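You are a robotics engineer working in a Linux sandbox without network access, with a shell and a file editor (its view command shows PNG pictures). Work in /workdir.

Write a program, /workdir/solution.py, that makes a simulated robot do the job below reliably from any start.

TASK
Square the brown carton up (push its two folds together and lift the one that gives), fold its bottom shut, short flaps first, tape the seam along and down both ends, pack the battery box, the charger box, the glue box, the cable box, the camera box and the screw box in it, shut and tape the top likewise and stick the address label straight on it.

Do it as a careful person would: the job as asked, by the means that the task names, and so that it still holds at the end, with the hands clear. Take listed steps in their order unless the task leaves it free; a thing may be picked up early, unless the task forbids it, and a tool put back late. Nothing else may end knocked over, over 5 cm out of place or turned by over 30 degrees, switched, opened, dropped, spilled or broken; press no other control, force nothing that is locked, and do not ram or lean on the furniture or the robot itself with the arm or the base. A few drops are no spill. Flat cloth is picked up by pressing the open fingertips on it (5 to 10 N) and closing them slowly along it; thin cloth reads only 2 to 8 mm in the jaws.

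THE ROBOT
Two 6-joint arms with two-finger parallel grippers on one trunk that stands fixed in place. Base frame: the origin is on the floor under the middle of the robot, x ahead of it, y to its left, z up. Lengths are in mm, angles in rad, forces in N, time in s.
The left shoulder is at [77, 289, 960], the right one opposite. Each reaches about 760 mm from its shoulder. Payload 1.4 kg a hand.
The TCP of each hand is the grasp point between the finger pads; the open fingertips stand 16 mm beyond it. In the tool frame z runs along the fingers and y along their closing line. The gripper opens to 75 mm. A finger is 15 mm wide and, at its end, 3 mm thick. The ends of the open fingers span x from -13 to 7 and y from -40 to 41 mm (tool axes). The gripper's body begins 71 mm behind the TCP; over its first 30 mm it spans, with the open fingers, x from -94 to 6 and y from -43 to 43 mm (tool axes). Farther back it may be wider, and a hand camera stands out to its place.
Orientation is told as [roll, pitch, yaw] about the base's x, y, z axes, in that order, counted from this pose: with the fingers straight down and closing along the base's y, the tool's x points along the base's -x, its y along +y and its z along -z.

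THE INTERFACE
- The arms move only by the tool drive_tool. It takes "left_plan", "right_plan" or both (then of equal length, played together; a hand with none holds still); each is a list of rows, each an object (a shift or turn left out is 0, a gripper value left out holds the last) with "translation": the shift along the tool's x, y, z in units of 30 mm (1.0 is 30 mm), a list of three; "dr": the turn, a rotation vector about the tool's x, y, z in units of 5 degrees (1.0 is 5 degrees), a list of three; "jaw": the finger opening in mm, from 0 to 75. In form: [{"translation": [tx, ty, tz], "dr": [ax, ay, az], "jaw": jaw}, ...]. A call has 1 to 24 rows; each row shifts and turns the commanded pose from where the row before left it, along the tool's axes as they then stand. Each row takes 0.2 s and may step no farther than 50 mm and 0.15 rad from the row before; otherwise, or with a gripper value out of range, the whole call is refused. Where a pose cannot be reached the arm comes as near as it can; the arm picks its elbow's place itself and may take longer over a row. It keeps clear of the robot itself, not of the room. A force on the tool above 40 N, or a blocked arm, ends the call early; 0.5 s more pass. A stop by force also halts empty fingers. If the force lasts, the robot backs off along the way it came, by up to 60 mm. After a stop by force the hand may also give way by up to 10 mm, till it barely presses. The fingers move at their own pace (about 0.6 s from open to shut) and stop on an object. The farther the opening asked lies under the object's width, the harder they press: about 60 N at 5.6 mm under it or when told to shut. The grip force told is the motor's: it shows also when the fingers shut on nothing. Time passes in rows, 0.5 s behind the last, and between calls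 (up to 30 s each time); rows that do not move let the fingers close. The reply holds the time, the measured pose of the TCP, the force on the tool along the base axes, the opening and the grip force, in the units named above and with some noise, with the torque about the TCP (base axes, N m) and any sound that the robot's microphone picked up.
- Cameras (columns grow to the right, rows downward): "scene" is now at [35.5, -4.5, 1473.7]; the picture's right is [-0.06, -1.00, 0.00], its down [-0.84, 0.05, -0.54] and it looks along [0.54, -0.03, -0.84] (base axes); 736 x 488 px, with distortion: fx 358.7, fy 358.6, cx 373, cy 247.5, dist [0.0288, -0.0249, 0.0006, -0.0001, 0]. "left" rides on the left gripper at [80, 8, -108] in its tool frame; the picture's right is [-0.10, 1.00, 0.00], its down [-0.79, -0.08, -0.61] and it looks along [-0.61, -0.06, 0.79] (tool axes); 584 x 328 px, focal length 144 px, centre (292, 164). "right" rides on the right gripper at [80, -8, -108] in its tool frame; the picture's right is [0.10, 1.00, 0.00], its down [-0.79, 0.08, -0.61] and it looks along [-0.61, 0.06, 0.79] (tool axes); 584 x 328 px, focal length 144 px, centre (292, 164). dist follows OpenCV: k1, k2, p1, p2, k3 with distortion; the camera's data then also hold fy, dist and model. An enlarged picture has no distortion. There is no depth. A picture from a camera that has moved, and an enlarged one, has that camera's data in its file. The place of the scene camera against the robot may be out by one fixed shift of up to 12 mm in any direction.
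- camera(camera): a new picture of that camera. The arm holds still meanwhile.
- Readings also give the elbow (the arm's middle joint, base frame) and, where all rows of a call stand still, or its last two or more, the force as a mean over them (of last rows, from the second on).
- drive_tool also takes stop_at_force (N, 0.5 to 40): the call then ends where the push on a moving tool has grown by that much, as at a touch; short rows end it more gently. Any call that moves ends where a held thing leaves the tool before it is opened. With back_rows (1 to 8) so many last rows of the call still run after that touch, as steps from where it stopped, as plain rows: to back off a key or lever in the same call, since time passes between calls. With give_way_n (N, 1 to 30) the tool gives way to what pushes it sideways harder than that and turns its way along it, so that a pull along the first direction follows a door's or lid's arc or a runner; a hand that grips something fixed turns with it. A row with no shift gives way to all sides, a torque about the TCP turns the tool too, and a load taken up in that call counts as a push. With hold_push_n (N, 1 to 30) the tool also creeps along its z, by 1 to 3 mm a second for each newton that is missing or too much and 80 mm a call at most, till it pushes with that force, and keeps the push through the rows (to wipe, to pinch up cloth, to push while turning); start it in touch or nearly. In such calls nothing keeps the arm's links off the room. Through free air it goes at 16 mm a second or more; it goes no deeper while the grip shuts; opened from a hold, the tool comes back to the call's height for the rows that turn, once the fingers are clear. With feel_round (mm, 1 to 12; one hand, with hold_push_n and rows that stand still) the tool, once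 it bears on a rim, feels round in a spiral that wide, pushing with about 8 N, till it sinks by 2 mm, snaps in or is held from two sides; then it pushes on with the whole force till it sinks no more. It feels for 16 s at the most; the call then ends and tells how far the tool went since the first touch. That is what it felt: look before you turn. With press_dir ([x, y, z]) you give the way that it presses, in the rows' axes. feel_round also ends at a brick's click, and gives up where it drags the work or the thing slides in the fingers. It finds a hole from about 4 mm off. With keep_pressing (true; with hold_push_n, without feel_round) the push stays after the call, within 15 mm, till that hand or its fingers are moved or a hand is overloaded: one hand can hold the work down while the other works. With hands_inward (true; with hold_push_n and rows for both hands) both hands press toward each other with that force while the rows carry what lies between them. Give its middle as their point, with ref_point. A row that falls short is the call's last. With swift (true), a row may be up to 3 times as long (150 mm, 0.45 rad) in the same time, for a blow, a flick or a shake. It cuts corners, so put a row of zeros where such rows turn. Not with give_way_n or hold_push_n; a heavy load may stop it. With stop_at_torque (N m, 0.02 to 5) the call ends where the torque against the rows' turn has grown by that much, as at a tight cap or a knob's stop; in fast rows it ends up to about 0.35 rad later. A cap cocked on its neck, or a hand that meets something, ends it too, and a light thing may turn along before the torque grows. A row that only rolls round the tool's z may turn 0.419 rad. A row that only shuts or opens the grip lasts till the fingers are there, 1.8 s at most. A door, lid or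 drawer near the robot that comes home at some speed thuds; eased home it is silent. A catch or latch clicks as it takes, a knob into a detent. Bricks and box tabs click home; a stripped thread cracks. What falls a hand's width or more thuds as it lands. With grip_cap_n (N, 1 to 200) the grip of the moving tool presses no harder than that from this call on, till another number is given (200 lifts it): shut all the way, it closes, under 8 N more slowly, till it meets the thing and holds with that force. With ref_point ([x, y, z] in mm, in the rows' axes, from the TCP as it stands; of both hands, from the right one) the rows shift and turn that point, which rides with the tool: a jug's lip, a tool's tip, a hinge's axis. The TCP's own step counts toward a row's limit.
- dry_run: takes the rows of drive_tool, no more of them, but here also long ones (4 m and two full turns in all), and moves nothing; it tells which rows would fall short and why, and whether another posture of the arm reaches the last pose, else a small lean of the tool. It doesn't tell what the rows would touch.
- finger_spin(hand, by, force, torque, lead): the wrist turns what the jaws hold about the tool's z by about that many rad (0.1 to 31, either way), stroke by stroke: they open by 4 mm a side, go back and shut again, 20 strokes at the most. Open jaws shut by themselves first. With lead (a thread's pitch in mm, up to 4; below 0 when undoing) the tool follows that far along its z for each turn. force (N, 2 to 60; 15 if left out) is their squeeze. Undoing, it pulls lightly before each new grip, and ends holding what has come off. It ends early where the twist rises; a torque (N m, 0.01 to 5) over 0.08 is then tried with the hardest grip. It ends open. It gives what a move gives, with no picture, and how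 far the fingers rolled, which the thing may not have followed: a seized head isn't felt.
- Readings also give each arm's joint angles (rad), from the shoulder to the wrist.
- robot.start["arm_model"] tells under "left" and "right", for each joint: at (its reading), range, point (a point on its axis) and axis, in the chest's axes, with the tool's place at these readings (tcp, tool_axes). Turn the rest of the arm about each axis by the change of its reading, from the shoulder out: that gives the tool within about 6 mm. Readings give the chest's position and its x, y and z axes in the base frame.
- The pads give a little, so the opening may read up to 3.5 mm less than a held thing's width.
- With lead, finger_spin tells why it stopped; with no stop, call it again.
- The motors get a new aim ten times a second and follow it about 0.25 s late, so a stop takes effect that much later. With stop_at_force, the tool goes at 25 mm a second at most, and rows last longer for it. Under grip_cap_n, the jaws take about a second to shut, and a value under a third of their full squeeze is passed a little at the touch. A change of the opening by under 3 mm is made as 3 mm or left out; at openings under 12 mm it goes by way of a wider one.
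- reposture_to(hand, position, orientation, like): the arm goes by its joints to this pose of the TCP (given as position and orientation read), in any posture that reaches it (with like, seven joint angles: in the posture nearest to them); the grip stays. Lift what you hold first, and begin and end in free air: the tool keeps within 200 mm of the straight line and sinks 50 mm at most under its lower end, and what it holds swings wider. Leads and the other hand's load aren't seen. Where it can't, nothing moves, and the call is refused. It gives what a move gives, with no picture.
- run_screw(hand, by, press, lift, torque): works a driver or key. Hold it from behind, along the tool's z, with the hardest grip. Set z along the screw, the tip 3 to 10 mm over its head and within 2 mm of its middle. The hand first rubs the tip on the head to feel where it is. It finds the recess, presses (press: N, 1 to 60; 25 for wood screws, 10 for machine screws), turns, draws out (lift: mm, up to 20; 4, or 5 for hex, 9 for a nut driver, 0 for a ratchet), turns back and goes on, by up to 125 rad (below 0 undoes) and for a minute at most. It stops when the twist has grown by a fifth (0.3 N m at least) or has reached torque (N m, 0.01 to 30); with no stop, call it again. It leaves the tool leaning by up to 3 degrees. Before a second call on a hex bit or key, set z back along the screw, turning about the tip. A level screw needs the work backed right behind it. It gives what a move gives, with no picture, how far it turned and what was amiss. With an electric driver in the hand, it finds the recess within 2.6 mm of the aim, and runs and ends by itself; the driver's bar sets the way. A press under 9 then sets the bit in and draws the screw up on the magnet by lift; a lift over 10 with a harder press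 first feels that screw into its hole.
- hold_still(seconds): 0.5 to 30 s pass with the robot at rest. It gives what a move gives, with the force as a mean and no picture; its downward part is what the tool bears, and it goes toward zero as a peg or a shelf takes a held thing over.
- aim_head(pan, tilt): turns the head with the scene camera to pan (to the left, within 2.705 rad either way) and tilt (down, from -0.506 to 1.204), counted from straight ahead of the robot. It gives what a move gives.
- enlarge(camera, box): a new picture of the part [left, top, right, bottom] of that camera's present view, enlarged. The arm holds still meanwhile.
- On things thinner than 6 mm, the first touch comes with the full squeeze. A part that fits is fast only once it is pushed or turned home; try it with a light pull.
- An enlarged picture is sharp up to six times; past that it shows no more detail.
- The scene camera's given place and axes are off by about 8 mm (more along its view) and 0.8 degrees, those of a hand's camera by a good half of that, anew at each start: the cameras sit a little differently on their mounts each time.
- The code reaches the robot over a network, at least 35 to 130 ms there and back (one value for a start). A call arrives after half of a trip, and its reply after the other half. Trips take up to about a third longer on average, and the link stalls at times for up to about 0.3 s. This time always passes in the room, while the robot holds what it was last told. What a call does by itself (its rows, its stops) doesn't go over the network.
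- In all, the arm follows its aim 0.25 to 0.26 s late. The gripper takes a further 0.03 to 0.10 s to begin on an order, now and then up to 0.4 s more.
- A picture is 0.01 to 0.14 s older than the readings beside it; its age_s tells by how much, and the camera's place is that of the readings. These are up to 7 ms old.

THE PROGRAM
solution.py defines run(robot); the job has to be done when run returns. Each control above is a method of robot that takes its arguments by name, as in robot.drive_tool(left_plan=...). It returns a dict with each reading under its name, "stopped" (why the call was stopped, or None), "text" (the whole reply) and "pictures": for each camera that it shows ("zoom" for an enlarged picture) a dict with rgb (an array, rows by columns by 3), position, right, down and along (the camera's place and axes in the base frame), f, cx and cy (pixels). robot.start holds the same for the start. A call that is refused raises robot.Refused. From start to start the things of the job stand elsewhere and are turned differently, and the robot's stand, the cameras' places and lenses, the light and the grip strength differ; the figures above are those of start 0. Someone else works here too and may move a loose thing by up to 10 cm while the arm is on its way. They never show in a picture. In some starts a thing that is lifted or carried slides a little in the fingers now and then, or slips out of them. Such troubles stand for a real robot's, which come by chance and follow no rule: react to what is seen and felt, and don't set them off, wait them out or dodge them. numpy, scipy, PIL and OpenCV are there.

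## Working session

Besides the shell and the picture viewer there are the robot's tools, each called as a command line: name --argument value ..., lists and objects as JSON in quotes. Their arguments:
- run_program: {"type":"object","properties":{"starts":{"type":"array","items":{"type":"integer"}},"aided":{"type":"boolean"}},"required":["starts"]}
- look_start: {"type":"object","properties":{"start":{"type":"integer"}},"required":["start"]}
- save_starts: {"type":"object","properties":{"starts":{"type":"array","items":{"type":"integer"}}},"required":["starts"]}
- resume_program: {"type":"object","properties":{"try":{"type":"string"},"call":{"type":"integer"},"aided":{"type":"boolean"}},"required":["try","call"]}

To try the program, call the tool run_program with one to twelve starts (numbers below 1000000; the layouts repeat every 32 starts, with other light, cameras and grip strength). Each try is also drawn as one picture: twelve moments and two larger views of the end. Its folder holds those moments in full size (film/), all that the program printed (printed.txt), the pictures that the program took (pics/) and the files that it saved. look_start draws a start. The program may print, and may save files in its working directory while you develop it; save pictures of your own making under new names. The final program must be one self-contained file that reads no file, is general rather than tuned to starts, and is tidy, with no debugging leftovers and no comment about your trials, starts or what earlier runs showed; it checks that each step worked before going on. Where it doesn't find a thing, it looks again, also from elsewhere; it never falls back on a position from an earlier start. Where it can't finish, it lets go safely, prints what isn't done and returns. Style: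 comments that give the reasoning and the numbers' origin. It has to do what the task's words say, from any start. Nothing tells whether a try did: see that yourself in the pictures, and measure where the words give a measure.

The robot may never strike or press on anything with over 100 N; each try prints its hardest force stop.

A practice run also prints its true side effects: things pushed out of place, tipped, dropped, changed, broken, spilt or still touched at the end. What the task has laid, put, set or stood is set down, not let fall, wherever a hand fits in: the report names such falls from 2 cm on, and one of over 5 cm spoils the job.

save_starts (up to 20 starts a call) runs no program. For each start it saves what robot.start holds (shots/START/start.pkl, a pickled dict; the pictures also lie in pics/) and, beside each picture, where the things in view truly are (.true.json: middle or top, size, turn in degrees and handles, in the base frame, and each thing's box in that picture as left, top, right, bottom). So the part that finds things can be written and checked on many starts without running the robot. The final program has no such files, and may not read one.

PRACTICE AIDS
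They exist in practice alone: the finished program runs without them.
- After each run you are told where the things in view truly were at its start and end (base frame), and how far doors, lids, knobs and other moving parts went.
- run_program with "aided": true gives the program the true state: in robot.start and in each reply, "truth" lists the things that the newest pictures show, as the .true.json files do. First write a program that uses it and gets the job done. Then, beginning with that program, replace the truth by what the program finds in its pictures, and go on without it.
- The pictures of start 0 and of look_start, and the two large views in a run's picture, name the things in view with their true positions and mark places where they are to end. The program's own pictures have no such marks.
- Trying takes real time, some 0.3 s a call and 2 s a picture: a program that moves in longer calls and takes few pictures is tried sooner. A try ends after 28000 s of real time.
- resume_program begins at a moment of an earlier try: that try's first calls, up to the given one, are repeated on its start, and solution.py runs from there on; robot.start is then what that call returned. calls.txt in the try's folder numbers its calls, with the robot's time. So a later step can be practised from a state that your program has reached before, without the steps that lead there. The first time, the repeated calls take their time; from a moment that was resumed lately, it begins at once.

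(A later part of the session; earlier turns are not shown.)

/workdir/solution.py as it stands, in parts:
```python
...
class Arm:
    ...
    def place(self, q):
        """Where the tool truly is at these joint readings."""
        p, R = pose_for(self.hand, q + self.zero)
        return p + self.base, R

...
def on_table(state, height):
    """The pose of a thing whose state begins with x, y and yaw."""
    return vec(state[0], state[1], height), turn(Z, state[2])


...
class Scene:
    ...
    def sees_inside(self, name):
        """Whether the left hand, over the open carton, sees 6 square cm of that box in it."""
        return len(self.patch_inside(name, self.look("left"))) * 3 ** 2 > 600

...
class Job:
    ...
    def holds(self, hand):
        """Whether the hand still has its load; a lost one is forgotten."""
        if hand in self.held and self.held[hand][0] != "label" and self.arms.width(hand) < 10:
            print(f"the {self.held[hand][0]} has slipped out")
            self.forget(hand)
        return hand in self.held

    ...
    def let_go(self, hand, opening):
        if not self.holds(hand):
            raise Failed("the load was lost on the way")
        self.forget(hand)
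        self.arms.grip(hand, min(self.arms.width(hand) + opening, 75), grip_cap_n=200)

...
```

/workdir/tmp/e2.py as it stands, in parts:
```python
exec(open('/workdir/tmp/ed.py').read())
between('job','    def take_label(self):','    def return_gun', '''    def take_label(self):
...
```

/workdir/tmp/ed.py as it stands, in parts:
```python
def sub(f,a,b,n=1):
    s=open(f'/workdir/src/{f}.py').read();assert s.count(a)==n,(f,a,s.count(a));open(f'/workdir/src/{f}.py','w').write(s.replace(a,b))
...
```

```bash
cd /workdir && cp -r src tmp/src_ctx25_regrip && cp tmp/src_ctx24b/{job,poses,scene,dbg}.py src/ && sed -n 1,330p src/job.py
```

```text
# ---------------------------------------------------------------- the job

class Job:
    def __init__(self, robot):
        self.robot, self.arms = robot, Arms(robot)
        self.scene = Scene(robot, self.arms)
        self.world, self.plan = self.scene.world, None
        self.held, self.packed, self.gun_home = {}, set(), None
        self.tape_laid = self.label_laid = False

    @property
    def carton(self):
        return self.world["carton"]

    @property
    def tipped(self):
        return round(self.carton[TIPPED])

    def supposing(self, entries, values):
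        """The carton's state with these entries changed."""
        state = self.carton.copy()
        state[entries] = values
        return state

    def expect(self, entries, values):
        """Note what a move should have done to the carton, so that the next look seeks it there."""
        self.world["carton"] = self.supposing(entries, values)

    def flaps(self, short):
        """The entries of the state for the short or the long flaps that are uppermost."""
        return np.array([0, 2]) + (4 if self.tipped == 1 else 8) + (0 if short else 1)

    def shut(self, short):
        """Flaps that are known to be shut for good have exactly 90 degrees."""
        return np.all(self.carton[self.flaps(short)] == 90)

    def long_flaps(self):
        """The angles of the near long flap, which is the left hand's, and of the far one."""
        angles = self.carton[self.flaps(short=False)]
        return angles[::-1] if self.tipped == 1 else angles

    def check_carton(self, *others):
        """Look at the carton with the arms out of the way; one that holds the gun is aside already."""
        self.scene.rest(*(hand for hand in HANDS if hand == "left" or hand not in self.held))
        if not others and self.tipped in TOP and self.shut(short=True) and not self.shut(short=False):
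            others = [self.supposing(self.flaps(short=False), angles) for angles in itertools.product((53, 25, 0), repeat=2)]
        self.scene.see_carton(*others)

    def confirm_carton(self):
        """Someone may have moved it while the hands were on their way."""
        before = self.carton
        if not self.scene.locate("carton", [self.scene.look_closer("carton")], (8, 8, 3), play=15) or distance(before, self.carton) > 12:
            raise Failed("the carton is not where it was")
        self.world["carton"] = before

    # ---- taking and putting

    def holds(self, hand):
        """Whether the hand still has its load; a lost one is forgotten."""
        if hand in self.held and self.held[hand][0] != "label" and self.arms.width(hand) < 10:
            print(f"the {self.held[hand][0]} has slipped out")
            self.forget(hand)
        return hand in self.held

    def forget(self, hand):
        arm = self.arms.arm[hand]
        arm.load, arm.point, arm.carried = (0.0, np.zeros(3)), TIP, EMPTY
        self.held.pop(hand, None)

    def note_grip(self, hand, name, grasp):
        arm, held = self.arms.arm[hand], inverse(grasp)
        self.held[hand] = name, grasp
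        self.scene.on_table.discard(name)
        arm.carried = balls_of(name, held)
        if name == "gun":
            arm.load = GUN_WEIGHT, held[0] + held[1] @ GUN_BALANCE

    def best_grasp(self, name, grasps):
        blocks = self.scene.blocks(name)
        return best_of(grasps, lambda grasp: self.plan.grasp_room(name, self.world[name], grasp, blocks))

    def still_there(self, hand, name):
        """Whether the hand sees the thing under it; if not, someone has moved it and it is sought anew."""
        if self.scene.locate_under(hand, name):
            return True
        self.scene.rest(hand)
        self.scene.find(name)
        return False

    def take(self, name, grasp):
        """Pick a thing up. False if it has been moved, so that the grasp must be chosen anew."""
        arms, scene, hand = self.arms, self.scene, hand_for(name)
        planned, width = compose(frame_of(name, self.world[name]), grasp), width_in(name, grasp)
        jaw = best_of((width + 24, width + 14), lambda jaw: 2 * scene.room(hand, planned, scene.blocks(name), jaw=jaw))[0]
        scene.go(hand, shifted(planned, 55 * Z), jaw=min(jaw, 75))
        if not self.still_there(hand, name):
            return False
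        pose = compose(frame_of(name, self.world[name]), grasp)
        if np.any(np.array(apart(pose, planned)) > (12, 8)) or width_in(name, grasp) != width:
            return False
        arms.line(hand, shifted(pose, 28 * Z), step=15)
        arms.settle(hand, tries=3)
        arms.line(hand, pose, step=8)
        arms.settle(hand, within=3, tries=1)
        # The fingers centre the thing between them; any other miss stays in the grasp.
        miss = pose[1].T @ (arms.pose(hand)[0] - pose[0]) * (1, 0, 1)
        arms.grip(hand, 0, grip_cap_n=200 if name == "gun" else 40)
        if not 10 < arms.grip(hand, 0) < width + 8:
            arms.grip(hand, min(jaw, 75))
            arms.shift(hand, 55 * Z, step=15)
            self.plan.missed.append(pose)
            raise Failed(f"the fingers did not close on the {name}")
        self.note_grip(hand, name, squared(shifted(grasp, grasp[1] @ miss)))
        self.world[name] = self.world[name] + skew_of(grasp) * Z
        arms.shift(hand, 55 * Z, step=12)
        return self.holds(hand)

    def let_go(self, hand, opening):
        if not self.holds(hand):
            raise Failed("the load was lost on the way")
        self.forget(hand)
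        self.arms.grip(hand, min(self.arms.width(hand) + opening, 75), grip_cap_n=200)

    def put(self, hand, place):
        """The hand aims 2 mm too low, so that the load stands before the fingers open."""
        arms, scene, (name, grasp) = self.arms, self.scene, self.held[hand]
        pose = compose(frame_of(name, place), grasp)
        scene.go(hand, shifted(pose, 55 * Z))
        arms.line(hand, shifted(pose, 14 * Z), step=12)
        arms.settle(hand, within=2.5, tries=2)
        arms.line(hand, shifted(pose, -2 * Z), step=4)
        too_high = max(-arms.lag(hand)[2], 0)
        if name in BOXES and too_high > 15 and place is not self.world[name]:
            # The box has slid far in the fingers, or another one (18 mm high at least) has come to lie here. It goes
            # back to where it was taken: the hand is in the way of a look, and a load is not carried off the table.
            arms.shift(hand, 60 * Z, step=15)
            self.put(hand, self.world[name])
            scene.rest(hand)
            scene.moved_boxes()
            raise Failed(f"the {name} did not come down at its new place")
        self.let_go(hand, 16)
        self.world[name] = np.array(place[:3])
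        scene.on_table.add(name)
        arms.shift(hand, (60 + too_high) * Z, step=15)
        scene.locate_under(hand, name)

    def refind(self, name):
        """Seek a thing that is neither in a hand nor known to be on the table."""
        if name in self.scene.on_table or self.holds(hand_for(name)):
            return
        self.scene.rest()
        # A fallen box whose outline does not fit well may lean on others or lie on one.
        for _ in range(3 if name in BOXES else 0):
            if self.scene.seek(name, least=0.85):
                return
            if not self.push_off(name):
                break
        self.scene.find(name)

    def push_off(self, name):
        """Push a box off the ones that it rests on. False if it is not in sight or there is no room for that."""
        arms, scene = self.arms, self.scene
        place = scene.patch_of(name, TABLE + 15)
        poses, mark = ([], -1) if place is None else self.plan.pushing(name, place)
        if mark < -0.3:
            return False
        scene.go("left", shifted(poses[0], 60 * Z), jaw=0)
        arms.line("left", poses[0], step=10)
        arms.settle("left")
        arms.follow({"left": poses[1:]}, step=6)
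        arms.line("left", shifted(blend(poses[-1], poses[-2], 0.4), 60 * Z), step=12)
        scene.rest("left")
        scene.moved_boxes()
        return True

    def draw_near(self, name, end, lean):
        """A fingertip presses on the thing, the harder the heavier it is, and takes it along."""
        arms, scene, hand, start = self.arms, self.scene, hand_for(name), self.world[name]
        scene.go(hand, drawing_pose(name, start, lean, 35), jaw=0)
        if not self.still_there(hand, name) or distance(start, self.world[name]) > 30:
            return
        start = self.world[name]
        arms.line(hand, drawing_pose(name, start, lean, 12), step=12)
        arms.settle(hand, within=2, tries=3)
        arms.line(hand, drawing_pose(name, start, lean), push=-(6 if name == "gun" else 3) * Z, step=4)
        arms.line(hand, drawing_pose(name, end, lean), step=8)
        arms.shift(hand, 35 * Z, push=0 * Z, step=9)
        self.world[name] = vec(*end[:2], start[2])
        self.still_there(hand, name)

    def park(self, name, may_wait=False):
        """Move a box or the gun out of the way of the work, if possible to where it can be taken upright. One that
        may wait is not dragged through a narrow gap, where it could catch and topple."""
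        hand = hand_for(name)
        for _ in range(6):
            self.refind(name)
            if self.holds(hand):
                return self.put(hand, self.plan.parking(*self.held[hand])[0])
            grasps, blocks = grasps_for(name), self.scene.obstacles(name)
            marks = [min(self.plan.grasp_room(name, self.world[name], grasp, blocks), 0.6) - 0.3 * (abs(skew_of(grasp)) > 10) for grasp in grasps]
            if max(marks) < (-0.3 if name == "gun" else 0.35):
                end, lean, mark = self.plan.drawing(name)
                if may_wait and max(*marks, mark - 0.7) < 0:
                    return
                if mark > max(max(marks) + 0.5, -0.5):
                    self.draw_near(name, end, lean)
                    continue
            likely = [grasps[k] for k in np.argsort(np.negative(marks), kind="stable")[:4] if marks[k] > max(max(marks) - 0.25, -0.6)]
            if not likely:
                raise Failed(f"the {name} lies out of reach")
            self.take(name, best_of(likely, lambda grasp: 0.4 + self.plan.parking(name, squared(grasp))[1])[0])
        raise Failed(f"the {name} could not be picked up")

    def fetch(self, name):
        """Take a box or the gun with the upright grasp that its use needs."""
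        for _ in range(5):
            self.refind(name)
            if self.holds(hand_for(name)):
                return
            grasp, mark = self.best_grasp(name, grasps_for(name, upright=True))
            if mark < 0.1:
                self.park(name)
            else:
                self.take(name, grasp)
        raise Failed(f"the {name} could not be picked up")

    # ---- getting ready

    def look_round(self):
        self.arms.start_afresh()
        self.scene.survey()
        self.plan, self.gun_home = Plan(self.scene), self.world["gun"].copy()

    def make_room(self):
        """Things in the way go first, the leftmost before the others; then the boxes that cannot be taken upright."""
        for name, _ in list(self.held.values()):
            self.park(name)
        for limit, names in ((0, ("gun", *BOXES)), (0.6, BOXES)):
            for name in sorted(names, key=lambda name: -self.world[name][1]):
                self.refind(name)
                if self.plan.out_of_the_way(name, self.world[name]) < limit:
                    self.park(name, may_wait=limit > 0)

    def keep_room(self):
        """Someone may have moved a box back into the way, and the gun may have slipped out there."""
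        lost = ["gun"] * ("gun" not in self.scene.on_table)
        self.scene.rest()
        self.refind("gun")
        for name in lost + self.scene.moved_boxes():
            if self.plan.out_of_the_way(name, self.world[name]) < 0:
                self.park(name)
        self.scene.rest()

    def see_lying(self):
        """Look at the carton on its long wall. Once its walls have been raised, their angle is measured too."""
        self.scene.rest()
        if self.carton[WALLS] != FLAT:
            self.check_carton(*(self.supposing(WALLS, walls) for walls in (55, 20, 5)))
        elif not self.scene.locate("carton", [self.scene.look_closer("carton")], play=40):
            self.scene.find("carton")
            self.scene.turn_right_way_round(self.scene.look_closer("carton"))

    def slide_flat(self, end):
        """Two fingertips press on the carton, 4 N each, and take it along. If it stands askew, they flatten it first."""
        arms, start, walls = self.arms, self.carton[:3], self.carton[WALLS]
        across, blocks = turn(Z, -(start[2] + wrap(end[2] - start[2]) / 2)) @ Y, self.scene.blocks("carton")

        def poses(hand, option):
            spot = vec(0, -HALF_WIDE, TABLE + 2 * CARD) + SIDE[hand] * option[0] * across
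            way = [local(flat_between(start, end, t), *spot) for t in np.linspace(0, 1, 5)]
            facing = heading(way[2] - SHOULDER[hand])
            return [tip_at(point, leaning(facing, option[1], 0, 60 * SIDE[hand])) for point in way]

        def rating(hand, option):
            return min(self.scene.room(hand, pose, blocks, (0, 0, -4)) for pose in poses(hand, option)[::2])

        def above(hand, angle, height):
            """Over the upper layer's spot while the walls have this angle."""
            return shifted(ways[hand][0], turn(Z, start[2]) @ vec(0, 1 - cos(angle), sin(angle)) * 2 * HALF_WIDE + height * Z)

        spreads = (150, 110) if abs(across[1]) > 0.8 and walls < 10 else (110,)
        ways = both(lambda hand: poses(hand, best_of(itertools.product(spreads, (15, 30, 45, 0, 55)), functools.partial(rating, hand))[0]))
        for hand in HANDS:
            self.scene.go(hand, above(hand, walls, 30), jaw=0)
        arms.follow(both(lambda hand: [above(hand, angle, 12) for angle in (*np.arange(walls, FLAT, -10), 0)]), step=12)
        arms.together(lambda hand: ways[hand][0], lambda hand: -4 * Z, step=4)
        slip = both(lambda hand: (arms.spot(hand) - arms.spot(hand, ways[hand][0])) * (1, 1, 0))
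        arms.follow(both(lambda hand: [shifted(pose, slip[hand]) for pose in ways[hand][1:]]), step=8)
        for _ in range(2):
            # Friction holds the soft arms back: they go on by what they lack.
            lack = both(lambda hand: (arms.spot(hand, ways[hand][-1]) + slip[hand] - arms.spot(hand)) * (1, 1, 0))
            arms.together(lambda hand: shifted(arms.goal(hand), 0.8 * lack[hand]), step=6)
        arms.together(lambda hand: shifted(arms.goal(hand), -arms.lag(hand) * (1, 1, 0)))
        # Walls that have been up before spring back to about 7 degrees.
        self.expect([0, 1, 2, WALLS], (*end, min(walls, 7)))
        arms.together(lambda hand: shifted(arms.goal(hand), (29 + 3 * self.carton[WALLS]) * Z), lambda hand: 0 * Z, step=9)

    def lay_ready(self):
        """Drag the flat carton to the squaring place, 30 degrees at most at a time."""
        stops = self.plan.drag_route(self.carton[:3]) if distance(self.carton, self.plan.squaring) > 12 else []
        for stop in stops:
            beyond = np.zeros(3)
            for _ in range(8):
                if distance(self.carton, stop) < (12 if stop is stops[-1] else 25):
                    break
                aim = flat_between(self.carton, stop, 30 / max(30, abs(wrap(stop[2] - self.carton[2]))))
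                self.slide_flat(aim + beyond)
                self.see_lying()
                # The arms bend more than their readings tell: the next drag allows for most of what this one fell short.
                short = aim - self.carton[:3]
                beyond = np.clip(0.7 * (beyond + vec(*short[:2], wrap(short[2]))), (-12, -12, -3), (12, 12, 3))
            else:
                raise Failed("the flat carton does not follow the fingers")

    # ---- squaring up

    def hold_ledge(self):
        """The lower layer's flap juts 4 mm beyond the upper one's, with a gap between them: the left fingertip feels
        for the table, goes into that gap and holds the lower layer down."""
        arms, scene = self.arms, self.scene
        arms.arm["left"].point = TIP_CORNER
        scene.go("left", ledge_pose(self.carton, -150, TABLE + 30), jaw=0, but=["carton"] if self.carton[WALLS] < 10 else ())
        if not scene.locate("carton", [scene.look("left")], (4, 4, 1), play=10):
            self.confirm_carton()
        place = self.carton[:3]
        arms.line("left", ledge_pose(place, -150, TABLE + 10), step=10)
        arms.settle("left")
        arms.line("left", ledge_pose(place, -150, TABLE - 5), step=2)
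```

```bash
cd /workdir && sed -n 330,680p src/job.py
```

```text
        arms.line("left", ledge_pose(place, -150, TABLE - 5), step=2)
        table = arms.spot("left")[2]
        # Right in against the upper layer before it presses, or it slips off the ledge; the carton yields by 4 mm.
        # A raised upper layer is no such stop, and would catch on a hand that had gone in as far.
        depth, yielded = (-125, 4) if self.carton[WALLS] < 4.5 else (-132, 0)
        for ahead in (-146, depth - yielded):
            arms.line("left", ledge_pose(place, ahead, table + 6), step=4)
            arms.settle("left", within=1, tries=3)
        arms.line("left", ledge_pose(place, depth, table + 1), step=2)
        arms.line("left", arms.goal("left"), push=turn(Z, place[2]) @ LEDGE_PUSH, rows=4)
        self.expect(slice(2), local(place, yielded, 0, 0)[:2])

    def raise_wall(self, place, angles, table, force=1.5):
        push = turn(Z, place[2]) @ vec(0, sin(angles[-1] + 30), cos(angles[-1])) * force
        self.arms.follow({"right": [lifting_pose(place, angle, table) for angle in angles]}, push={"right": push}, step=6)

    def square_once(self):
        arms, scene, table = self.arms, self.scene, TABLE + 2.5
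        self.hold_ledge()
        place, walls, K = self.carton[:3], self.carton[WALLS], turn(Z, self.carton[2])
        if walls < 25:
            beside = shifted(lifting_pose(place, 0), -K @ Y * 17)
            scene.go("right", shifted(beside, 30 * Z), jaw=0, but=["carton"])
            arms.line("right", shifted(beside, 10 * Z), step=10)
            arms.settle("right", within=2, tries=2)
            arms.line("right", shifted(beside, -3 * Z), push=-3 * Z, step=4)
            table = arms.spot("right")[2]
            # Slowly, or the fingertip sticks on the table and then jumps at the card.
            arms.line("right", tip_at(local(place, -35, -286, table), beside[1]), push=K @ vec(0, 4, -3), step=1.5)
            self.raise_wall(place, (3, 6, 10), table, 3)
            self.raise_wall(place, (15, 20, 30, 40), table)
            self.expect(WALLS, 38)
            if not scene.locate("carton", [scene.look_closer("carton")], (8, 8, 3, 10)) or self.carton[WALLS] < 20:
                self.raise_wall(place, (30, 20, 10, 3), table, 0)
                self.expect(WALLS, FLAT + 1)
                raise Failed("the right fold did not give")
            walls = 40
        else:
            walls = max(walls - 25, 20)
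            scene.go("right", shifted(lifting_pose(place, walls), -K @ Y * 40), jaw=0, but=["carton"])
        for angles in np.split(np.linspace(walls, 90, 6), 2):
            self.raise_wall(place, angles, table)
            # The creases alone hold the finger back by 20 mm at most.
            if np.linalg.norm(arms.lag("right")) > 35:
                self.raise_wall(place, np.linspace(angles[-1], 20, 4), table, 0)
                raise Failed("the walls are caught")
        # The creases spring back by a third, and less the longer they are held: so the walls go as far as they can.
        self.raise_wall(place, (105, 120, 135, 148), table)
        arms.hold(8)
        self.raise_wall(place, (135, 120, 105, 90, 75, 60), table, 0)
        arms.shift("right", K @ vec(0, -50, 20))
        arms.line("left", arms.goal("left"), push=0 * Z, rows=3)
        arms.shift("left", K @ vec(-20, 0, 35), step=10)
        self.expect(WALLS, 93)

    def square_up(self):
        for tries in itertools.count():
            self.see_lying()
            if self.carton[WALLS] > 85:
                break
            if tries == 4:
                raise Failed("the walls spring back")
            self.keep_room()
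            if self.carton[WALLS] < 25 or distance(self.carton, self.plan.squaring) > 50:
                self.lay_ready()
            self.square_once()
            self.arms.arm["left"].point = TIP
        self.plan.keep_out = self.plan.keep_out_when_square

    # ---- moving the carton

    def carry(self, way_from):
        """Both fingertips squeeze the end walls and take the carton through the stops that way_from gives."""
        self.keep_room()
        arms, way = self.arms, way_from(self.carton)
        leans, mark = self.plan.pokes(way, self.scene.blocks("carton"))
        if mark < -0.6:
            raise Failed("the hands cannot get at the carton's ends")
        # Once taped it cannot shear, and is turned with as much more squeeze as the arms have room for.
        firm = squeeze_for(way) * (1.5 if self.tipped and way[-1][2] else 1)

        def go(stop, off=0.0, squeeze=0.0, effort=lambda hand: 0, lead=both(lambda hand: 0), **options):
            arms.together(lambda hand: shifted(poke_pose(hand, stop, leans[hand], off), lead[hand]),
                          lambda hand: turn(Z, stop[1]) @ Y * -SIDE[hand] * squeeze + effort(hand), **options)

        def share(last, stop, hand):
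            """Each hand bears half the weight in the air, and half the friction, a third of that, on the table."""
            half = (CARTON_WEIGHT + BOX_WEIGHT * len(self.packed)) / 2
            if way[1][0][2] > way[0][0][2] + 1:
                return half * Z * (stop is not way[-1])
            return half / 3 * unit(poke_pose(hand, stop, leans[hand])[0] - poke_pose(hand, last, leans[hand])[0])

        for hand in HANDS:
            self.scene.go(hand, poke_pose(hand, way[0], leans[hand], 40), jaw=0)
        if not self.scene.locate("carton", [self.scene.look(hand) for hand in HANDS], (8, 8, 3, 3), play=15):
            self.confirm_carton()
        way = way_from(self.carton)
        go(way[0], 17)
        arms.settle(*HANDS, within=2, tries=2)
        lead, K = both(lambda hand: 0), turn(Z, way[0][1])
        for last_try in (False, False, True):
            go(way[0], 2, lead=lead, step=5)
            go(way[0], squeeze=firm, lead=lead, rows=4)
            miss = both(lambda hand: K @ (K.T @ (way[0][0] - arms.spot(hand)) * (1, 0, 1)))
            # Fingertips at unequal heights would shear the open tube; off its centre of mass, the carton would swing
            # round between them. Then they are set on anew.
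            shears = not self.tipped and abs((miss["left"] - miss["right"])[2]) > 3.5
            swings = way[-1][2] and np.linalg.norm(miss["left"] + miss["right"]) / 2 > 5
            if last_try or not (shears or swings):
                break
            go(way[0], lead=lead, rows=3)
            lead = both(lambda hand: lead[hand] + miss[hand])
            go(way[0], 17, lead=lead, step=8)
        if abs(np.linalg.norm(arms.spot("left") - arms.spot("right")) - 2 * (HALF_LONG + CARD)) > 15:
            raise Failed("the fingertips are not on the end walls")
        # An arm that pauses far behind its command may be taken for blocked, and would then let go.
        with arms.without_pause():
            for last, stop in zip(way, way[1:]):
                go(stop, squeeze=firm, effort=functools.partial(share, last, stop), step=18, rows=3)
            go(way[-1], rows=3)
        go(way[-1], 40, step=8)

    def move_to(self, place):
        for _ in range(3):
            if distance(self.carton, place) < 14:
                return
            self.carry(lambda start: moving_way(start, place, self.tipped))
            self.expect(slice(3), place)
            self.check_carton()
        raise Failed("the carton does not go where it should")

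    def tip_till(self, tipped):
        """The open tube is taken only once, straight from where it was squared up: each squeeze may shear it."""
        self.check_carton()
        for _ in range(5):
            if self.tipped == tipped:
                return
            if self.tipped > 0:
                self.move_to(self.plan.tipping)
            elif self.carton[WALLS] < 75:
                self.square_up()
            before = self.carton
            self.carry(lambda start: tipping_way(start, self.plan.tipping, self.tipped))
            self.expect([0, 1, 2, TIPPED], (*self.plan.tipping, self.tipped + 1))
            # It may have stayed as it was, or, once one end is shut, have swung on by another quarter.
            self.check_carton(before, *[self.supposing(TIPPED, (self.tipped + 1) % 4)] * (self.tipped > 1))
        raise Failed("the carton does not tip over")

    # ---- flaps

    def fold(self, pose_of, normal_of, stages, force, most):
        """Both fingertips follow their flaps through stages that give each hand an angle. Each pushes the harder the
        more its flap lags, and also along the flap against any slipping of more than 4 mm: nearer the crease it would
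        shove the whole carton."""
        arms, first, forces = self.arms, stages[0], both(lambda hand: vec(force, 0.5))
        for hand in HANDS:
            self.scene.go(hand, shifted(pose_of(hand, first[hand], 18), 35 * Z), jaw=0)
        self.confirm_carton()
        arms.together(lambda hand: pose_of(hand, first[hand], 18), step=12)
        arms.settle(*HANDS, within=2.5, tries=2)
        arms.together(lambda hand: pose_of(hand, first[hand]), lambda hand: 2 * normal_of(hand, first[hand]), step=6)
        for done, angles in enumerate(stages[1:]):
            axes = both(lambda hand: np.array([normal_of(hand, angles[hand]), normal_of(hand, angles[hand] - 90)]))
            for _ in range(3):
                arms.together(lambda hand: pose_of(hand, angles[hand]), lambda hand: forces[hand] @ axes[hand], step=9, rows=2)
                lags = both(lambda hand: axes[hand] @ arms.lag(hand))
                forces = both(lambda hand: np.clip(forces[hand] + 0.2 * (lags[hand] - np.clip(lags[hand], (0, 0), (0, 4))), (1, -1.5), (most, 3.5)))
                if np.max(list(lags.values())) < 7:
                    break
            if np.max(list(lags.values())) > 25:
                arms.follow(both(lambda hand: [pose_of(hand, stage[hand], 10) for stage in stages[done::-1]]), push=both(lambda hand: 0 * Z), step=12)
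                raise Failed("a flap does not give")
            if min(along for _, along in lags.values()) < -22:
                raise Failed("a fingertip has slipped off its flap")

    def fold_short_flaps(self):
        """They stay shut only after they have been bent far in and held there; the longer while the carton is empty,
        for then a long flap that rubs on them shoves it away."""
        arms, top, entries, (near, far) = self.arms, TOP[self.tipped], self.flaps(short=True), self.long_flaps()
        # The hands keep midway between the edges of the long flaps.
        place = local(self.carton, FLAP * (sin(near) - sin(far)) / 2, 0, self.carton[2])

        def pose_of(hand, angle, off=3.0):
            return short_flap_pose(hand, place, top, angle, off)

        def normal_of(hand, angle):
            return turn(Z, place[2]) @ vec(0, -SIDE[hand] * cos(angle), -sin(angle))

        angles = (min(0, *self.carton[entries]), 20, 40, 60, 80, 100, 120, 140, 155)
        self.fold(pose_of, normal_of, [dict.fromkeys(HANDS, angle) for angle in angles], 3, 4)
        arms.hold(4 if self.packed else 8)
        arms.follow(both(lambda hand: [pose_of(hand, angle) for angle in (130, 100, 70, 50)]), push=both(lambda hand: 0 * Z), step=10)
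        arms.together(lambda hand: shifted(arms.goal(hand), 75 * Z - 30 * normal_of(hand, 0)), step=20)
        self.expect(entries, 88)
        self.check_carton()
        if min(self.carton[entries]) < 70:
            raise Failed("a short flap springs back too far")
        self.expect(entries, 90)

    def long_flap_normal(self, hand, angle):
        return turn(Z, self.carton[2]) @ vec(SIDE[hand] * cos(angle), 0, -sin(angle))

    def break_crease(self, stiff):
        """Bend only that hand's long flap. The other crease has been bent before and is too weak to hold the carton
        against it, so the other fingertip backs the wall, 10 mm below its crease."""
        def pose_of(hand, angle, off=3.0):
            return long_flap_pose(hand, self.carton, TOP[self.tipped] - 77 * (hand != stiff), angle, off)

        stages = [{**dict.fromkeys(HANDS, 0), stiff: angle} for angle in range(0, 71, 10)]
        self.fold(pose_of, self.long_flap_normal, stages, 5, 8)
        self.arms.follow(both(lambda hand: [pose_of(hand, stage[hand], 18) for stage in stages[::-1]]), push=both(lambda hand: 0 * Z), step=12)
        self.check_carton()

    def crease_long_flaps(self):
        """Both at once, so that their pushes cancel. Held shut for a while, they spring back to about 53 degrees: near
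        enough for one hand to shut both."""
        arms, place, top, entries = self.arms, self.carton[:3], TOP[self.tipped], self.flaps(short=False)

        def pose_of(hand, angle, off=3.0):
            return long_flap_pose(hand, place, top, angle, off)

        angles = np.linspace(min(self.carton[entries]) - 3, 90, 10)
        self.fold(pose_of, self.long_flap_normal, [dict.fromkeys(HANDS, angle) for angle in angles], 5, 8)
        arms.together(lambda hand: pose_of(hand, 90), lambda hand: -9 * Z, rows=2)
        arms.hold(7)
        away = both(lambda hand: turn(Z, place[2]) @ Y * SIDE[hand])
        arms.together(lambda hand: pose_of(hand, 90), lambda hand: 0 * Z, rows=2)
        arms.follow(both(lambda hand: [pose_of(hand, 70), pose_of(hand, 50, 8), pose_of(hand, 30, 15),
                                       shifted(pose_of(hand, 30, 15), 150 * away[hand] + 30 * Z)]), step=12)
        self.expect(entries, 53)
        self.check_carton()
        if min(self.carton[entries]) < 30:
            raise Failed("a long flap springs back too far")

    def fold_flaps(self):
        """A short flap that stands a few degrees too high jams the long ones, so a second try begins with it too, if the
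        long flaps leave the 95 mm that a hand needs between them."""
        self.check_carton()
        self.move_to(self.plan.tipping if self.tipped == 1 else self.plan.packing)
        if not self.shut(short=True) or 2 * HALF_WIDE - FLAP * sum(map(sin, self.long_flaps())) > 95:
            self.fold_short_flaps()
        if self.long_flaps().min() < 15 < self.long_flaps().max():
            self.break_crease(HANDS[self.long_flaps().argmin()])
        self.crease_long_flaps()

    # ---- tape

    def see_gun_in_hand(self):
        if not self.holds("right"):
            raise Failed("the tape gun was lost")
        views = [self.scene.look("right"), self.scene.look_closer("slip")]
        if not self.scene.locate("slip", views, (3, 1, 3, 2, 6, 3), play=15, least=GLIMPSED):
            raise Failed("the tape gun does not sit in the hand as it should")
        held = gun_in_hand(self.world["slip"])
        self.note_grip("right", "gun", inverse(held))
        self.arms.arm["right"].point = held[0] + held[1] @ ROLLER
        return held

    def shut_long_flaps(self, place, top):
        """The open left fingers come down astride the seam and close in as the flaps go down."""
        arms = self.arms
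        arms.arm["left"].point = TIP_CORNER
        self.scene.go("left", straddle_pose(place, top, 75), jaw=75)
        self.confirm_carton()
        arms.settle("left", within=2, tries=2)
        arms.line("left", straddle_pose(place, top, 44), step=10, jaw=68)
        if self.carton[self.flaps(short=False)].min() < 80:
            for above, jaw, force in ((32, 58, 5), (18, 48, 9)):
                arms.line("left", straddle_pose(place, top, above), push=-force * Z, step=6, jaw=jaw, rows=2)
        arms.bear("left", straddle_pose(place, top, 0), HOLD_PUSH, step=6, jaw=42)
        if arms.spot("left")[2] > top + 13:
            raise Failed("the long flaps do not go down")
        self.expect(self.flaps(short=False), 89)

    def lay_tape(self):
        """Up the far right end wall, along the seam and down the other end, never leaving the card: tape holds only
        where the roller has pressed it, and is cut some 80 mm beyond the last such place. The soft hold lets the
        carton slide a little, so both edges are found by feel."""
        arms, scene, place, top = self.arms, self.scene, self.carton[:3], TOP[self.tipped]
        K, held, aside = turn(Z, place[2]), inverse(self.held["right"][1]), 0.0

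        def roll(along, height, pitch, push=(0, 0), step=7):
            nonlocal aside
            arms.line("right", taping_pose(place, held, along, height, pitch, aside), push=K @ vec(0, *push), step=step, swing=4)
            if not self.holds("right"):
                raise Failed("the tape gun was lost")
            off, along, height = K.T @ (arms.spot("right") - vec(*place[:2], 0))
            aside = np.clip(aside - 0.5 * off, -14, 14)
            # Going on from here would shove the carton across the table.
            if abs(along) < HALF_LONG - 20 and height < top - 8:
                raise Failed("the roller has left the top of the carton")
            return along, height

        scene.go("right", taping_pose(place, held, -190, top - 20, 25))
        self.shut_long_flaps(place, top)
        roll(-160, top - 55, 25, step=15)
        held = self.see_gun_in_hand()
        roll(-150, top - 55, 25)
        arms.settle("right", within=3)
        wall, _ = roll(-135, top - 55, 25, (5.5, 0), step=4)
        wall, _ = roll(min(wall, -130), top - 21, 25, (5.5, 0))
        for ahead in (18, 24, 30):
            # The arm yields 8 mm a newton, and the roller would shoot that far past the edge: so it eases off first.
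            for up in range(-10, 24, 5):
                along, _ = roll(wall, top + up, 25, (2, 0))
                if along > wall + 10:
                    break
            _, height = roll(max(along, wall + ahead), top + 10, 25, (0.7, -6))
            if height > top:
                break
        else:
            raise Failed("the roller slips back off the carton's edge")
        for along in (60, 105):
            _, height = roll(wall + along, height, 20, (1, -6))
        # The tape now holds the flaps; the left hand makes way and holds the carton by the far flap.
        arms.shift("left", 40 * Z, push=0 * Z, step=10)
        arms.arm["left"].point = TIP
        pin = self.plan.pin_for(place, top, held)
        scene.go("left", pin_pose(place, top, pin, 30), jaw=0, but=["carton"])
        arms.bear("left", pin_pose(place, top, pin, -4), HOLD_PUSH, step=6)
        for along, pitch in ((140, 10), (175, 0), (205, -25), (235, -50)):
            _, height = roll(wall + along, height, pitch, (1, -6))
        for beyond in range(245, 285, 4):
            along, lower = roll(wall + beyond, height, -55, (1, -4))
            if lower < height - 8:
                break
        if lower > height - 15:
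            # It is still on the edge, and would climb back.
            along, lower = roll(along, height - 9, -55, (0, -4))
        along, _ = roll(along, lower - 5, -58, (-5.5, -1))
        along, _ = roll(along, top - 30, -58, (-5.5, -1))
        for down in (1, 3, 4):
            along, height = roll(along, top - 55, -58, (-5.5, -down))
            if height < top - 48:
                break
        roll(along + 25, top - 55, -45)
        roll(along + 42, top - 58, -25)
        roll(along + 42, top + 55, -25, step=12)
        arms.shift("left", vec(0, 30, 40), push=0 * Z, step=12)

    def lay_gun_down(self):
        """Where it was taken, unless the hand can hardly get there any more with the hold that it now has."""
        if self.holds("right"):
            place, grasp = self.world["gun"], self.held["right"][1]
            if self.plan.grasp_room("gun", place, grasp, self.scene.blocks("gun")) < 0:
                place = self.plan.parking("gun", grasp)[0]
            self.put("right", place)

    def tape(self):
        self.check_carton()
        if not self.tape_laid:
```

```bash
cd /workdir && sed -n 680,960p src/job.py
```

```text
        if not self.tape_laid:
            if distance(self.carton, self.plan.taping) > 14:
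                self.lay_gun_down()
                self.move_to(self.plan.taping)
            if self.long_flaps().min() < 35:
                self.lay_gun_down()
                self.fold_flaps()
                self.move_to(self.plan.taping)
            if not self.holds("right"):
                self.world["slip"] = np.zeros(6)
                self.fetch("gun")
                self.check_carton()
            self.lay_tape()
            self.tape_laid = True
        self.scene.rest("left")
        self.lay_gun_down()
        self.check_carton()
        taped, self.tape_laid = self.scene.sees_tape(TOP[self.tipped]), False
        if not taped:
            raise Failed("the tape does not run along the seam and down both ends")
        self.expect(self.flaps(short=False), 90)

    # ---- packing

    def over_carton(self):
        """The left hand's pose above the open top."""
        return best_of((entry_pose(self.carton, lean) for lean in (12, 18, 24, 30)), lambda pose: self.scene.room("left", pose, []))[0]

    @contextlib.contextmanager
    def in_carton(self, pose):
        """The left hand goes from over the carton to 10 mm above this pose, and afterwards out again."""
        arms, entry = self.arms, self.arms.goal("left")
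        self.confirm_carton()
        arms.settle("left", within=3, tries=2)
        arms.line("left", shifted(pose, 38 * Z), step=15)
        arms.line("left", shifted(pose, 10 * Z), step=10)
        yield
        arms.line("left", blend(pose, entry, 0.2), step=8)
        arms.line("left", entry, step=20)

    def bring_near(self):
        """A box is kept low till it is beside the carton, on free table and 130 mm from the edges: if it slipped out
        high up elsewhere, it could come to lie on other boxes or bounce off the table."""
        (near, _), (_, left) = self.world["table"]
        (_, _, low), as_taken = self.arms.goal("left")
        spots = [vec(max(self.carton[0], near + 130), min(self.carton[1] + aside, left - 130), low) for aside in (240, 270, 310)]
        blocks = self.scene.blocks()
        pose, mark = best_of(itertools.product(spots, (self.over_carton()[1], as_taken)), lambda pose: self.scene.room("left", pose, blocks))
        if mark > 0.5:
            self.scene.go("left", pose)

    def put_in(self, name):
        arms, scene = self.arms, self.scene
        self.check_carton()
        if name not in scene.on_table and not self.holds("left"):
            # It has slipped out of the fingers, maybe over the carton.
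            scene.go("left", self.over_carton())
            if scene.sees_inside(name):
                return self.packed.add(name)
        if self.holds("left") and distance(self.carton, self.plan.packing) > 14:
            self.park(name)
        self.move_to(self.plan.packing)
        self.fetch(name)
        grasp = self.held["left"][1]
        self.bring_near()
        scene.go("left", self.over_carton())
        if not self.holds("left"):
            raise Failed("the load was lost on the way")
        with self.in_carton(packing_pose(self.carton, name, grasp)):
            arms.shift("left", -12 * Z, step=4)
            self.let_go("left", 13)
            self.packed.add(name)
        if not scene.sees_inside(name):
            scene.rest()
            if scene.seek(name):
                self.packed.remove(name)
                raise Failed("the box lies on the table")

    def centre_in_carton(self, name):
        """A box that lies on others must keep clear of the short flaps; else it is taken again and slid to the middle."""
        arms, scene, grasp = self.arms, self.scene, grasps_for(name, upright=True)[0]
        for _ in range(2):
            self.check_carton()
            place = self.world[name] = berth(self.carton, name)
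            # The near flap hides about half of it.
            scene.locate(name, [scene.look_closer("carton")], (6, 15, 3), play=15, least=0.3)
            off = turn(Z, self.carton[2]) @ Y
            off *= off[:2] @ (self.world[name] - place)[:2]
            if np.linalg.norm(off) < leeway(name, place[3]):
                return
            scene.go("left", self.over_carton(), jaw=BOXES[name][1] + 14)
            with self.in_carton(shifted(packing_pose(self.carton, name, grasp), off)):
                arms.settle("left", within=2, tries=2)
                arms.shift("left", -10 * Z, step=4)
                arms.grip("left", 0, grip_cap_n=40)
                try:
                    arms.line("left", shifted(arms.pose("left"), 2 * Z - off), step=3)
                    arms.settle("left", tries=3)
                finally:
                    arms.grip("left", BOXES[name][1] + 13, grip_cap_n=200)

    def pack(self, name):
        if name not in self.packed:
            self.put_in(name)
        if LANES[name][1]:
            self.centre_in_carton(name)

    # ---- label

    def take_label(self):
        arms, scene, plan = self.arms, self.scene, self.plan
        scene.feeder = self.world["label"][:3]
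        if plan.labelling_needs(self.carton[:3])[1] < 0.5:
            self.move_to(plan.choose(places_near(self.carton, range(325, 461, 15), range(-20, -261, -20), range(0, 61, 15)), plan.labelling_needs))
        grasp = plan.label_grasp(self.carton)[0]

        def pose(along, up):
            return label_pose(self.world["label"], along, self.world["label"][3] + up, *grasp)

        def on_feeder():
            return scene.locate("label", [scene.look("left")], (5, 5, 2, 5), play=12)

        # The label will slant as the fingers do: they rise first, amply, so that they do not dig it into the feeder.
        rise = LABEL_STIFF * cos(grasp[2]) + 5
        for along in LABEL_GRIP + vec(0, 3, 6):
            scene.go("left", pose(-95, 30), jaw=24)
            if not on_feeder():
                raise Failed("the label is not where it was")
            arms.line("left", pose(-75, 0), step=12)
            arms.settle("left")
            if np.linalg.norm(arms.lag("left")) > 8:
                raise Failed("the hand is caught on its way to the label")
            arms.line("left", pose(along, 0), step=6)
            arms.settle("left", tries=2)
            arms.line("left", pose(along, rise), step=3)
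            # The jaws cannot tell so thin a thing: it counts as held unless it is seen on the feeder afterwards.
            self.held["left"] = "label", grasp[:2]
            arms.grip("left", 0)
            arms.follow({"left": [pose(along - back, rise + up) for back, up in ((10, 8), (30, 25), (60, 60), (100, 140))]}, step=7)
            if not on_feeder():
                return
            self.forget("left")
        raise Failed("the label has stayed on its feeder")

    def dab(self, spot, along, across, then=lambda: None):
        """The right fingertip presses on the label with 4 N."""
        self.arms.line("right", dab_pose(spot, along, across, 12), step=15)
        self.arms.line("right", dab_pose(spot, along, across), push=-4 * Z, step=4)
        then()
        self.arms.line("right", dab_pose(spot, along, across, 12), push=0 * Z, step=6)

    def lay_label(self):
        arms, scene, top = self.arms, self.scene, TOP[3]
        self.world["label"] = np.r_[scene.feeder, LABEL_HEIGHT]
        if scene.locate("label", [scene.look_closer("label")], (8, 8, 3)):
            self.forget("left")
        elif not self.holds("left"):
            scene.find("label")
        if not self.holds("left"):
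            self.take_label()
            self.confirm_carton()
        spot, grasp = label_spot(self.carton), self.held["left"][1]
        # It hangs down at about 47 degrees.
        hanging = np.array([(21, 0, -22, 38), (50, 0, -51, 38)])
        arms.arm["left"].carried = carried_along(hanging, inverse(label_pose(np.zeros(3), 0, 0, *grasp)))
        scene.go("left", label_pose(spot, -11, top + 110, *grasp))
        arms.line("left", label_pose(spot, -11, top + 88, *grasp))
        arms.settle("left")
        # Its far end touches first, and the hand swings down about that.
        arms.follow({"left": [label_pose(spot, along, top + up, *grasp) for along, up in ((-11, 70), (-21, 55), (-31, 35), (-39, 18), (-42, 10))]}, step=6)
        arms.arm["left"].carried = EMPTY

        def slip_off():
            arms.grip("left", 14)
            self.forget("left")
            self.label_laid = True
            arms.line("left", label_pose(spot, -85, top + 11, *grasp), step=5)

        scene.go("right", dab_pose(spot, 42, 0, 40), jaw=0)
        self.dab(spot, 42, 0, slip_off)
        arms.line("left", label_pose(spot, -130, top + 50, *grasp))
        scene.rest("left")

    def stick_label(self):
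        arms, scene = self.arms, self.scene
        self.check_carton()
        if not self.label_laid:
            self.lay_label()
        spot = label_spot(self.carton)
        scene.go("right", dab_pose(spot, 0, 0, 40), jaw=0)
        for along, across in ((0, 0), (-42, 22), (-42, -22), (42, -22), (42, 22)):
            self.dab(spot, along, across)
        arms.shift("right", 40 * Z)
        self.check_carton()
        self.world["label"] = np.r_[spot, TOP[3]]
        if not scene.locate("label", [scene.look_closer("carton")]):
            raise Failed("the label is not on the carton")

    def return_gun(self):
        for _ in range(4):
            self.refind("gun")
            if self.holds("right") and self.plan.grasp_room("gun", self.gun_home, self.held["right"][1], self.scene.blocks("gun")) > -0.8:
                self.put("right", self.gun_home)
            self.lay_gun_down()
            # Well within the 50 mm and 30 degrees that are allowed.
            if np.linalg.norm((self.world["gun"] - self.gun_home)[:2]) < 25 and abs(wrap(self.world["gun"][2] - self.gun_home[2])) < 15:
                return
            blocks = self.scene.blocks("gun")
            grasp, mark = best_of(grasps_for("gun"), lambda grasp: min(self.plan.grasp_room("gun", self.world["gun"], grasp, blocks),
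                                                                      self.plan.grasp_room("gun", self.gun_home, squared(grasp), blocks)))
            if mark < -0.3:
                self.park("gun")
            else:
                self.take("gun", grasp)
        raise Failed("the tape gun could not be put back")

    # ---- the whole

    def free_hands(self):
        """Whatever is still held is laid down."""
        if self.holds("left") and self.held["left"][0] in BOXES:
            self.park(self.held["left"][0])
        self.scene.rest()

    def steps(self):
        def closing(end):
            return [(f"fold the {end} flaps", self.fold_flaps), (f"tape the {end}", self.tape)]

        return [("look round", self.look_round), ("make room", self.make_room), ("square the carton up", self.square_up),
                ("turn its bottom up", lambda: self.tip_till(1)), *closing("bottom"), ("stand it upright", lambda: self.tip_till(3)),
                *((f"pack the {name} box", functools.partial(self.pack, name)) for name in BOXES),
                *closing("top"), ("stick the label on", self.stick_label)]

    def back_off(self):
        """Stop pushing, then draw the hands back along their fingers and up; out of the carton straight up."""
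        arms = self.arms
        arms.play(both(lambda hand: [arms.pose(hand)] * 3), push=both(lambda hand: 0 * Z))
        for hand in HANDS:
            if not self.holds(hand):
                self.forget(hand)
            p, R = arms.goal(hand)
            if hand == "left" and self.tipped == 3 and p[2] < TOP[3] + 60 and gap(np.array([(*p, 0)]), [self.scene.block_of("carton")]) < -15 \
                    and self.carton[self.flaps(short=True)].max() < 45:
                arms.line(hand, self.over_carton(), step=12)
                continue
            options = [(p - back * R[:, 2] + up * Z, R) for back, up in ((35, 35), (0, 45), (40, 0), (0, 0))]
            if self.held.get(hand, "-")[0] == "gun" and abs(R[2, 2]) < 0.5:
                # The roller comes off an end wall first.
                outward = turn(Z, self.carton[2]) @ Y
                outward *= np.sign(outward @ (arms.spot(hand) - local(self.carton, 0, 0, 0)))
                options = [(p + out * outward + up * Z, R) for out, up in ((25, 70), (0, 70), (0, 0))]
            arms.line(hand, best_of(options, lambda pose: 1 + self.scene.room(hand, pose, []))[0], step=12)

    def attempt(self, name, step):
        """Each step begins by looking, so after a mishap it can simply be begun again."""
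        for _ in range(6):
            try:
                step()
                return True
            except (Failed, self.robot.Refused) as trouble:
                print(f"{name}: {trouble}")
            try:
                self.back_off()
            except (Failed, self.robot.Refused) as trouble:
                print(f"backing off: {trouble}")
        return False


def run(robot):
    job = Job(robot)
    steps = job.steps()
    while steps and job.attempt(*steps[0]):
        del steps[0]
    tidying = [("put the tape gun back", job.return_gun)] * (job.gun_home is not None) + [("clear the hands", job.free_hands)]
    steps += [step for step in tidying if not job.attempt(*step)]
    print("Not done: " + "; ".join(name for name, _ in steps) if steps else "The parcel is packed, taped and labelled.")
```

```bash
cd /workdir && cat tmp/ed.py && python3 - <<'E'
exec(open('tmp/ed.py').read())
sub('job','''        self.let_go(hand, 16)
        self.world[name] = np.array(place[:3])
        scene.on_table.add(name)
''','''        if self.holds(hand):
            self.world[name] = np.array(place[:3])
            scene.on_table.add(name)
        self.let_go(hand, 16)
''')
sub('job','''            if scene.sees_inside(name):
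                return self.packed.add(name)
''','''            if scene.sees_inside(name):
                print(f"the {name} box has fallen into the carton")
                return self.packed.add(name)
''')
E
./mk.sh src/dbg.py; grep -n STOP_AFTER solution.py | head; wc solution.py
```

```text
def sub(f,a,b,n=1):
    s=open(f'/workdir/src/{f}.py').read();assert s.count(a)==n,(f,a,s.count(a));open(f'/workdir/src/{f}.py','w').write(s.replace(a,b))
def between(f,a,b,new):
    s=open(f'/workdir/src/{f}.py').read();i=s.index(a);j=s.index(b,i+1);open(f'/workdir/src/{f}.py','w').write(s[:i]+new+s[j:])
2756:STOP_AFTER = None
2770:    return ok and name != STOP_AFTER
  2788  18539 147464 solution.py
```

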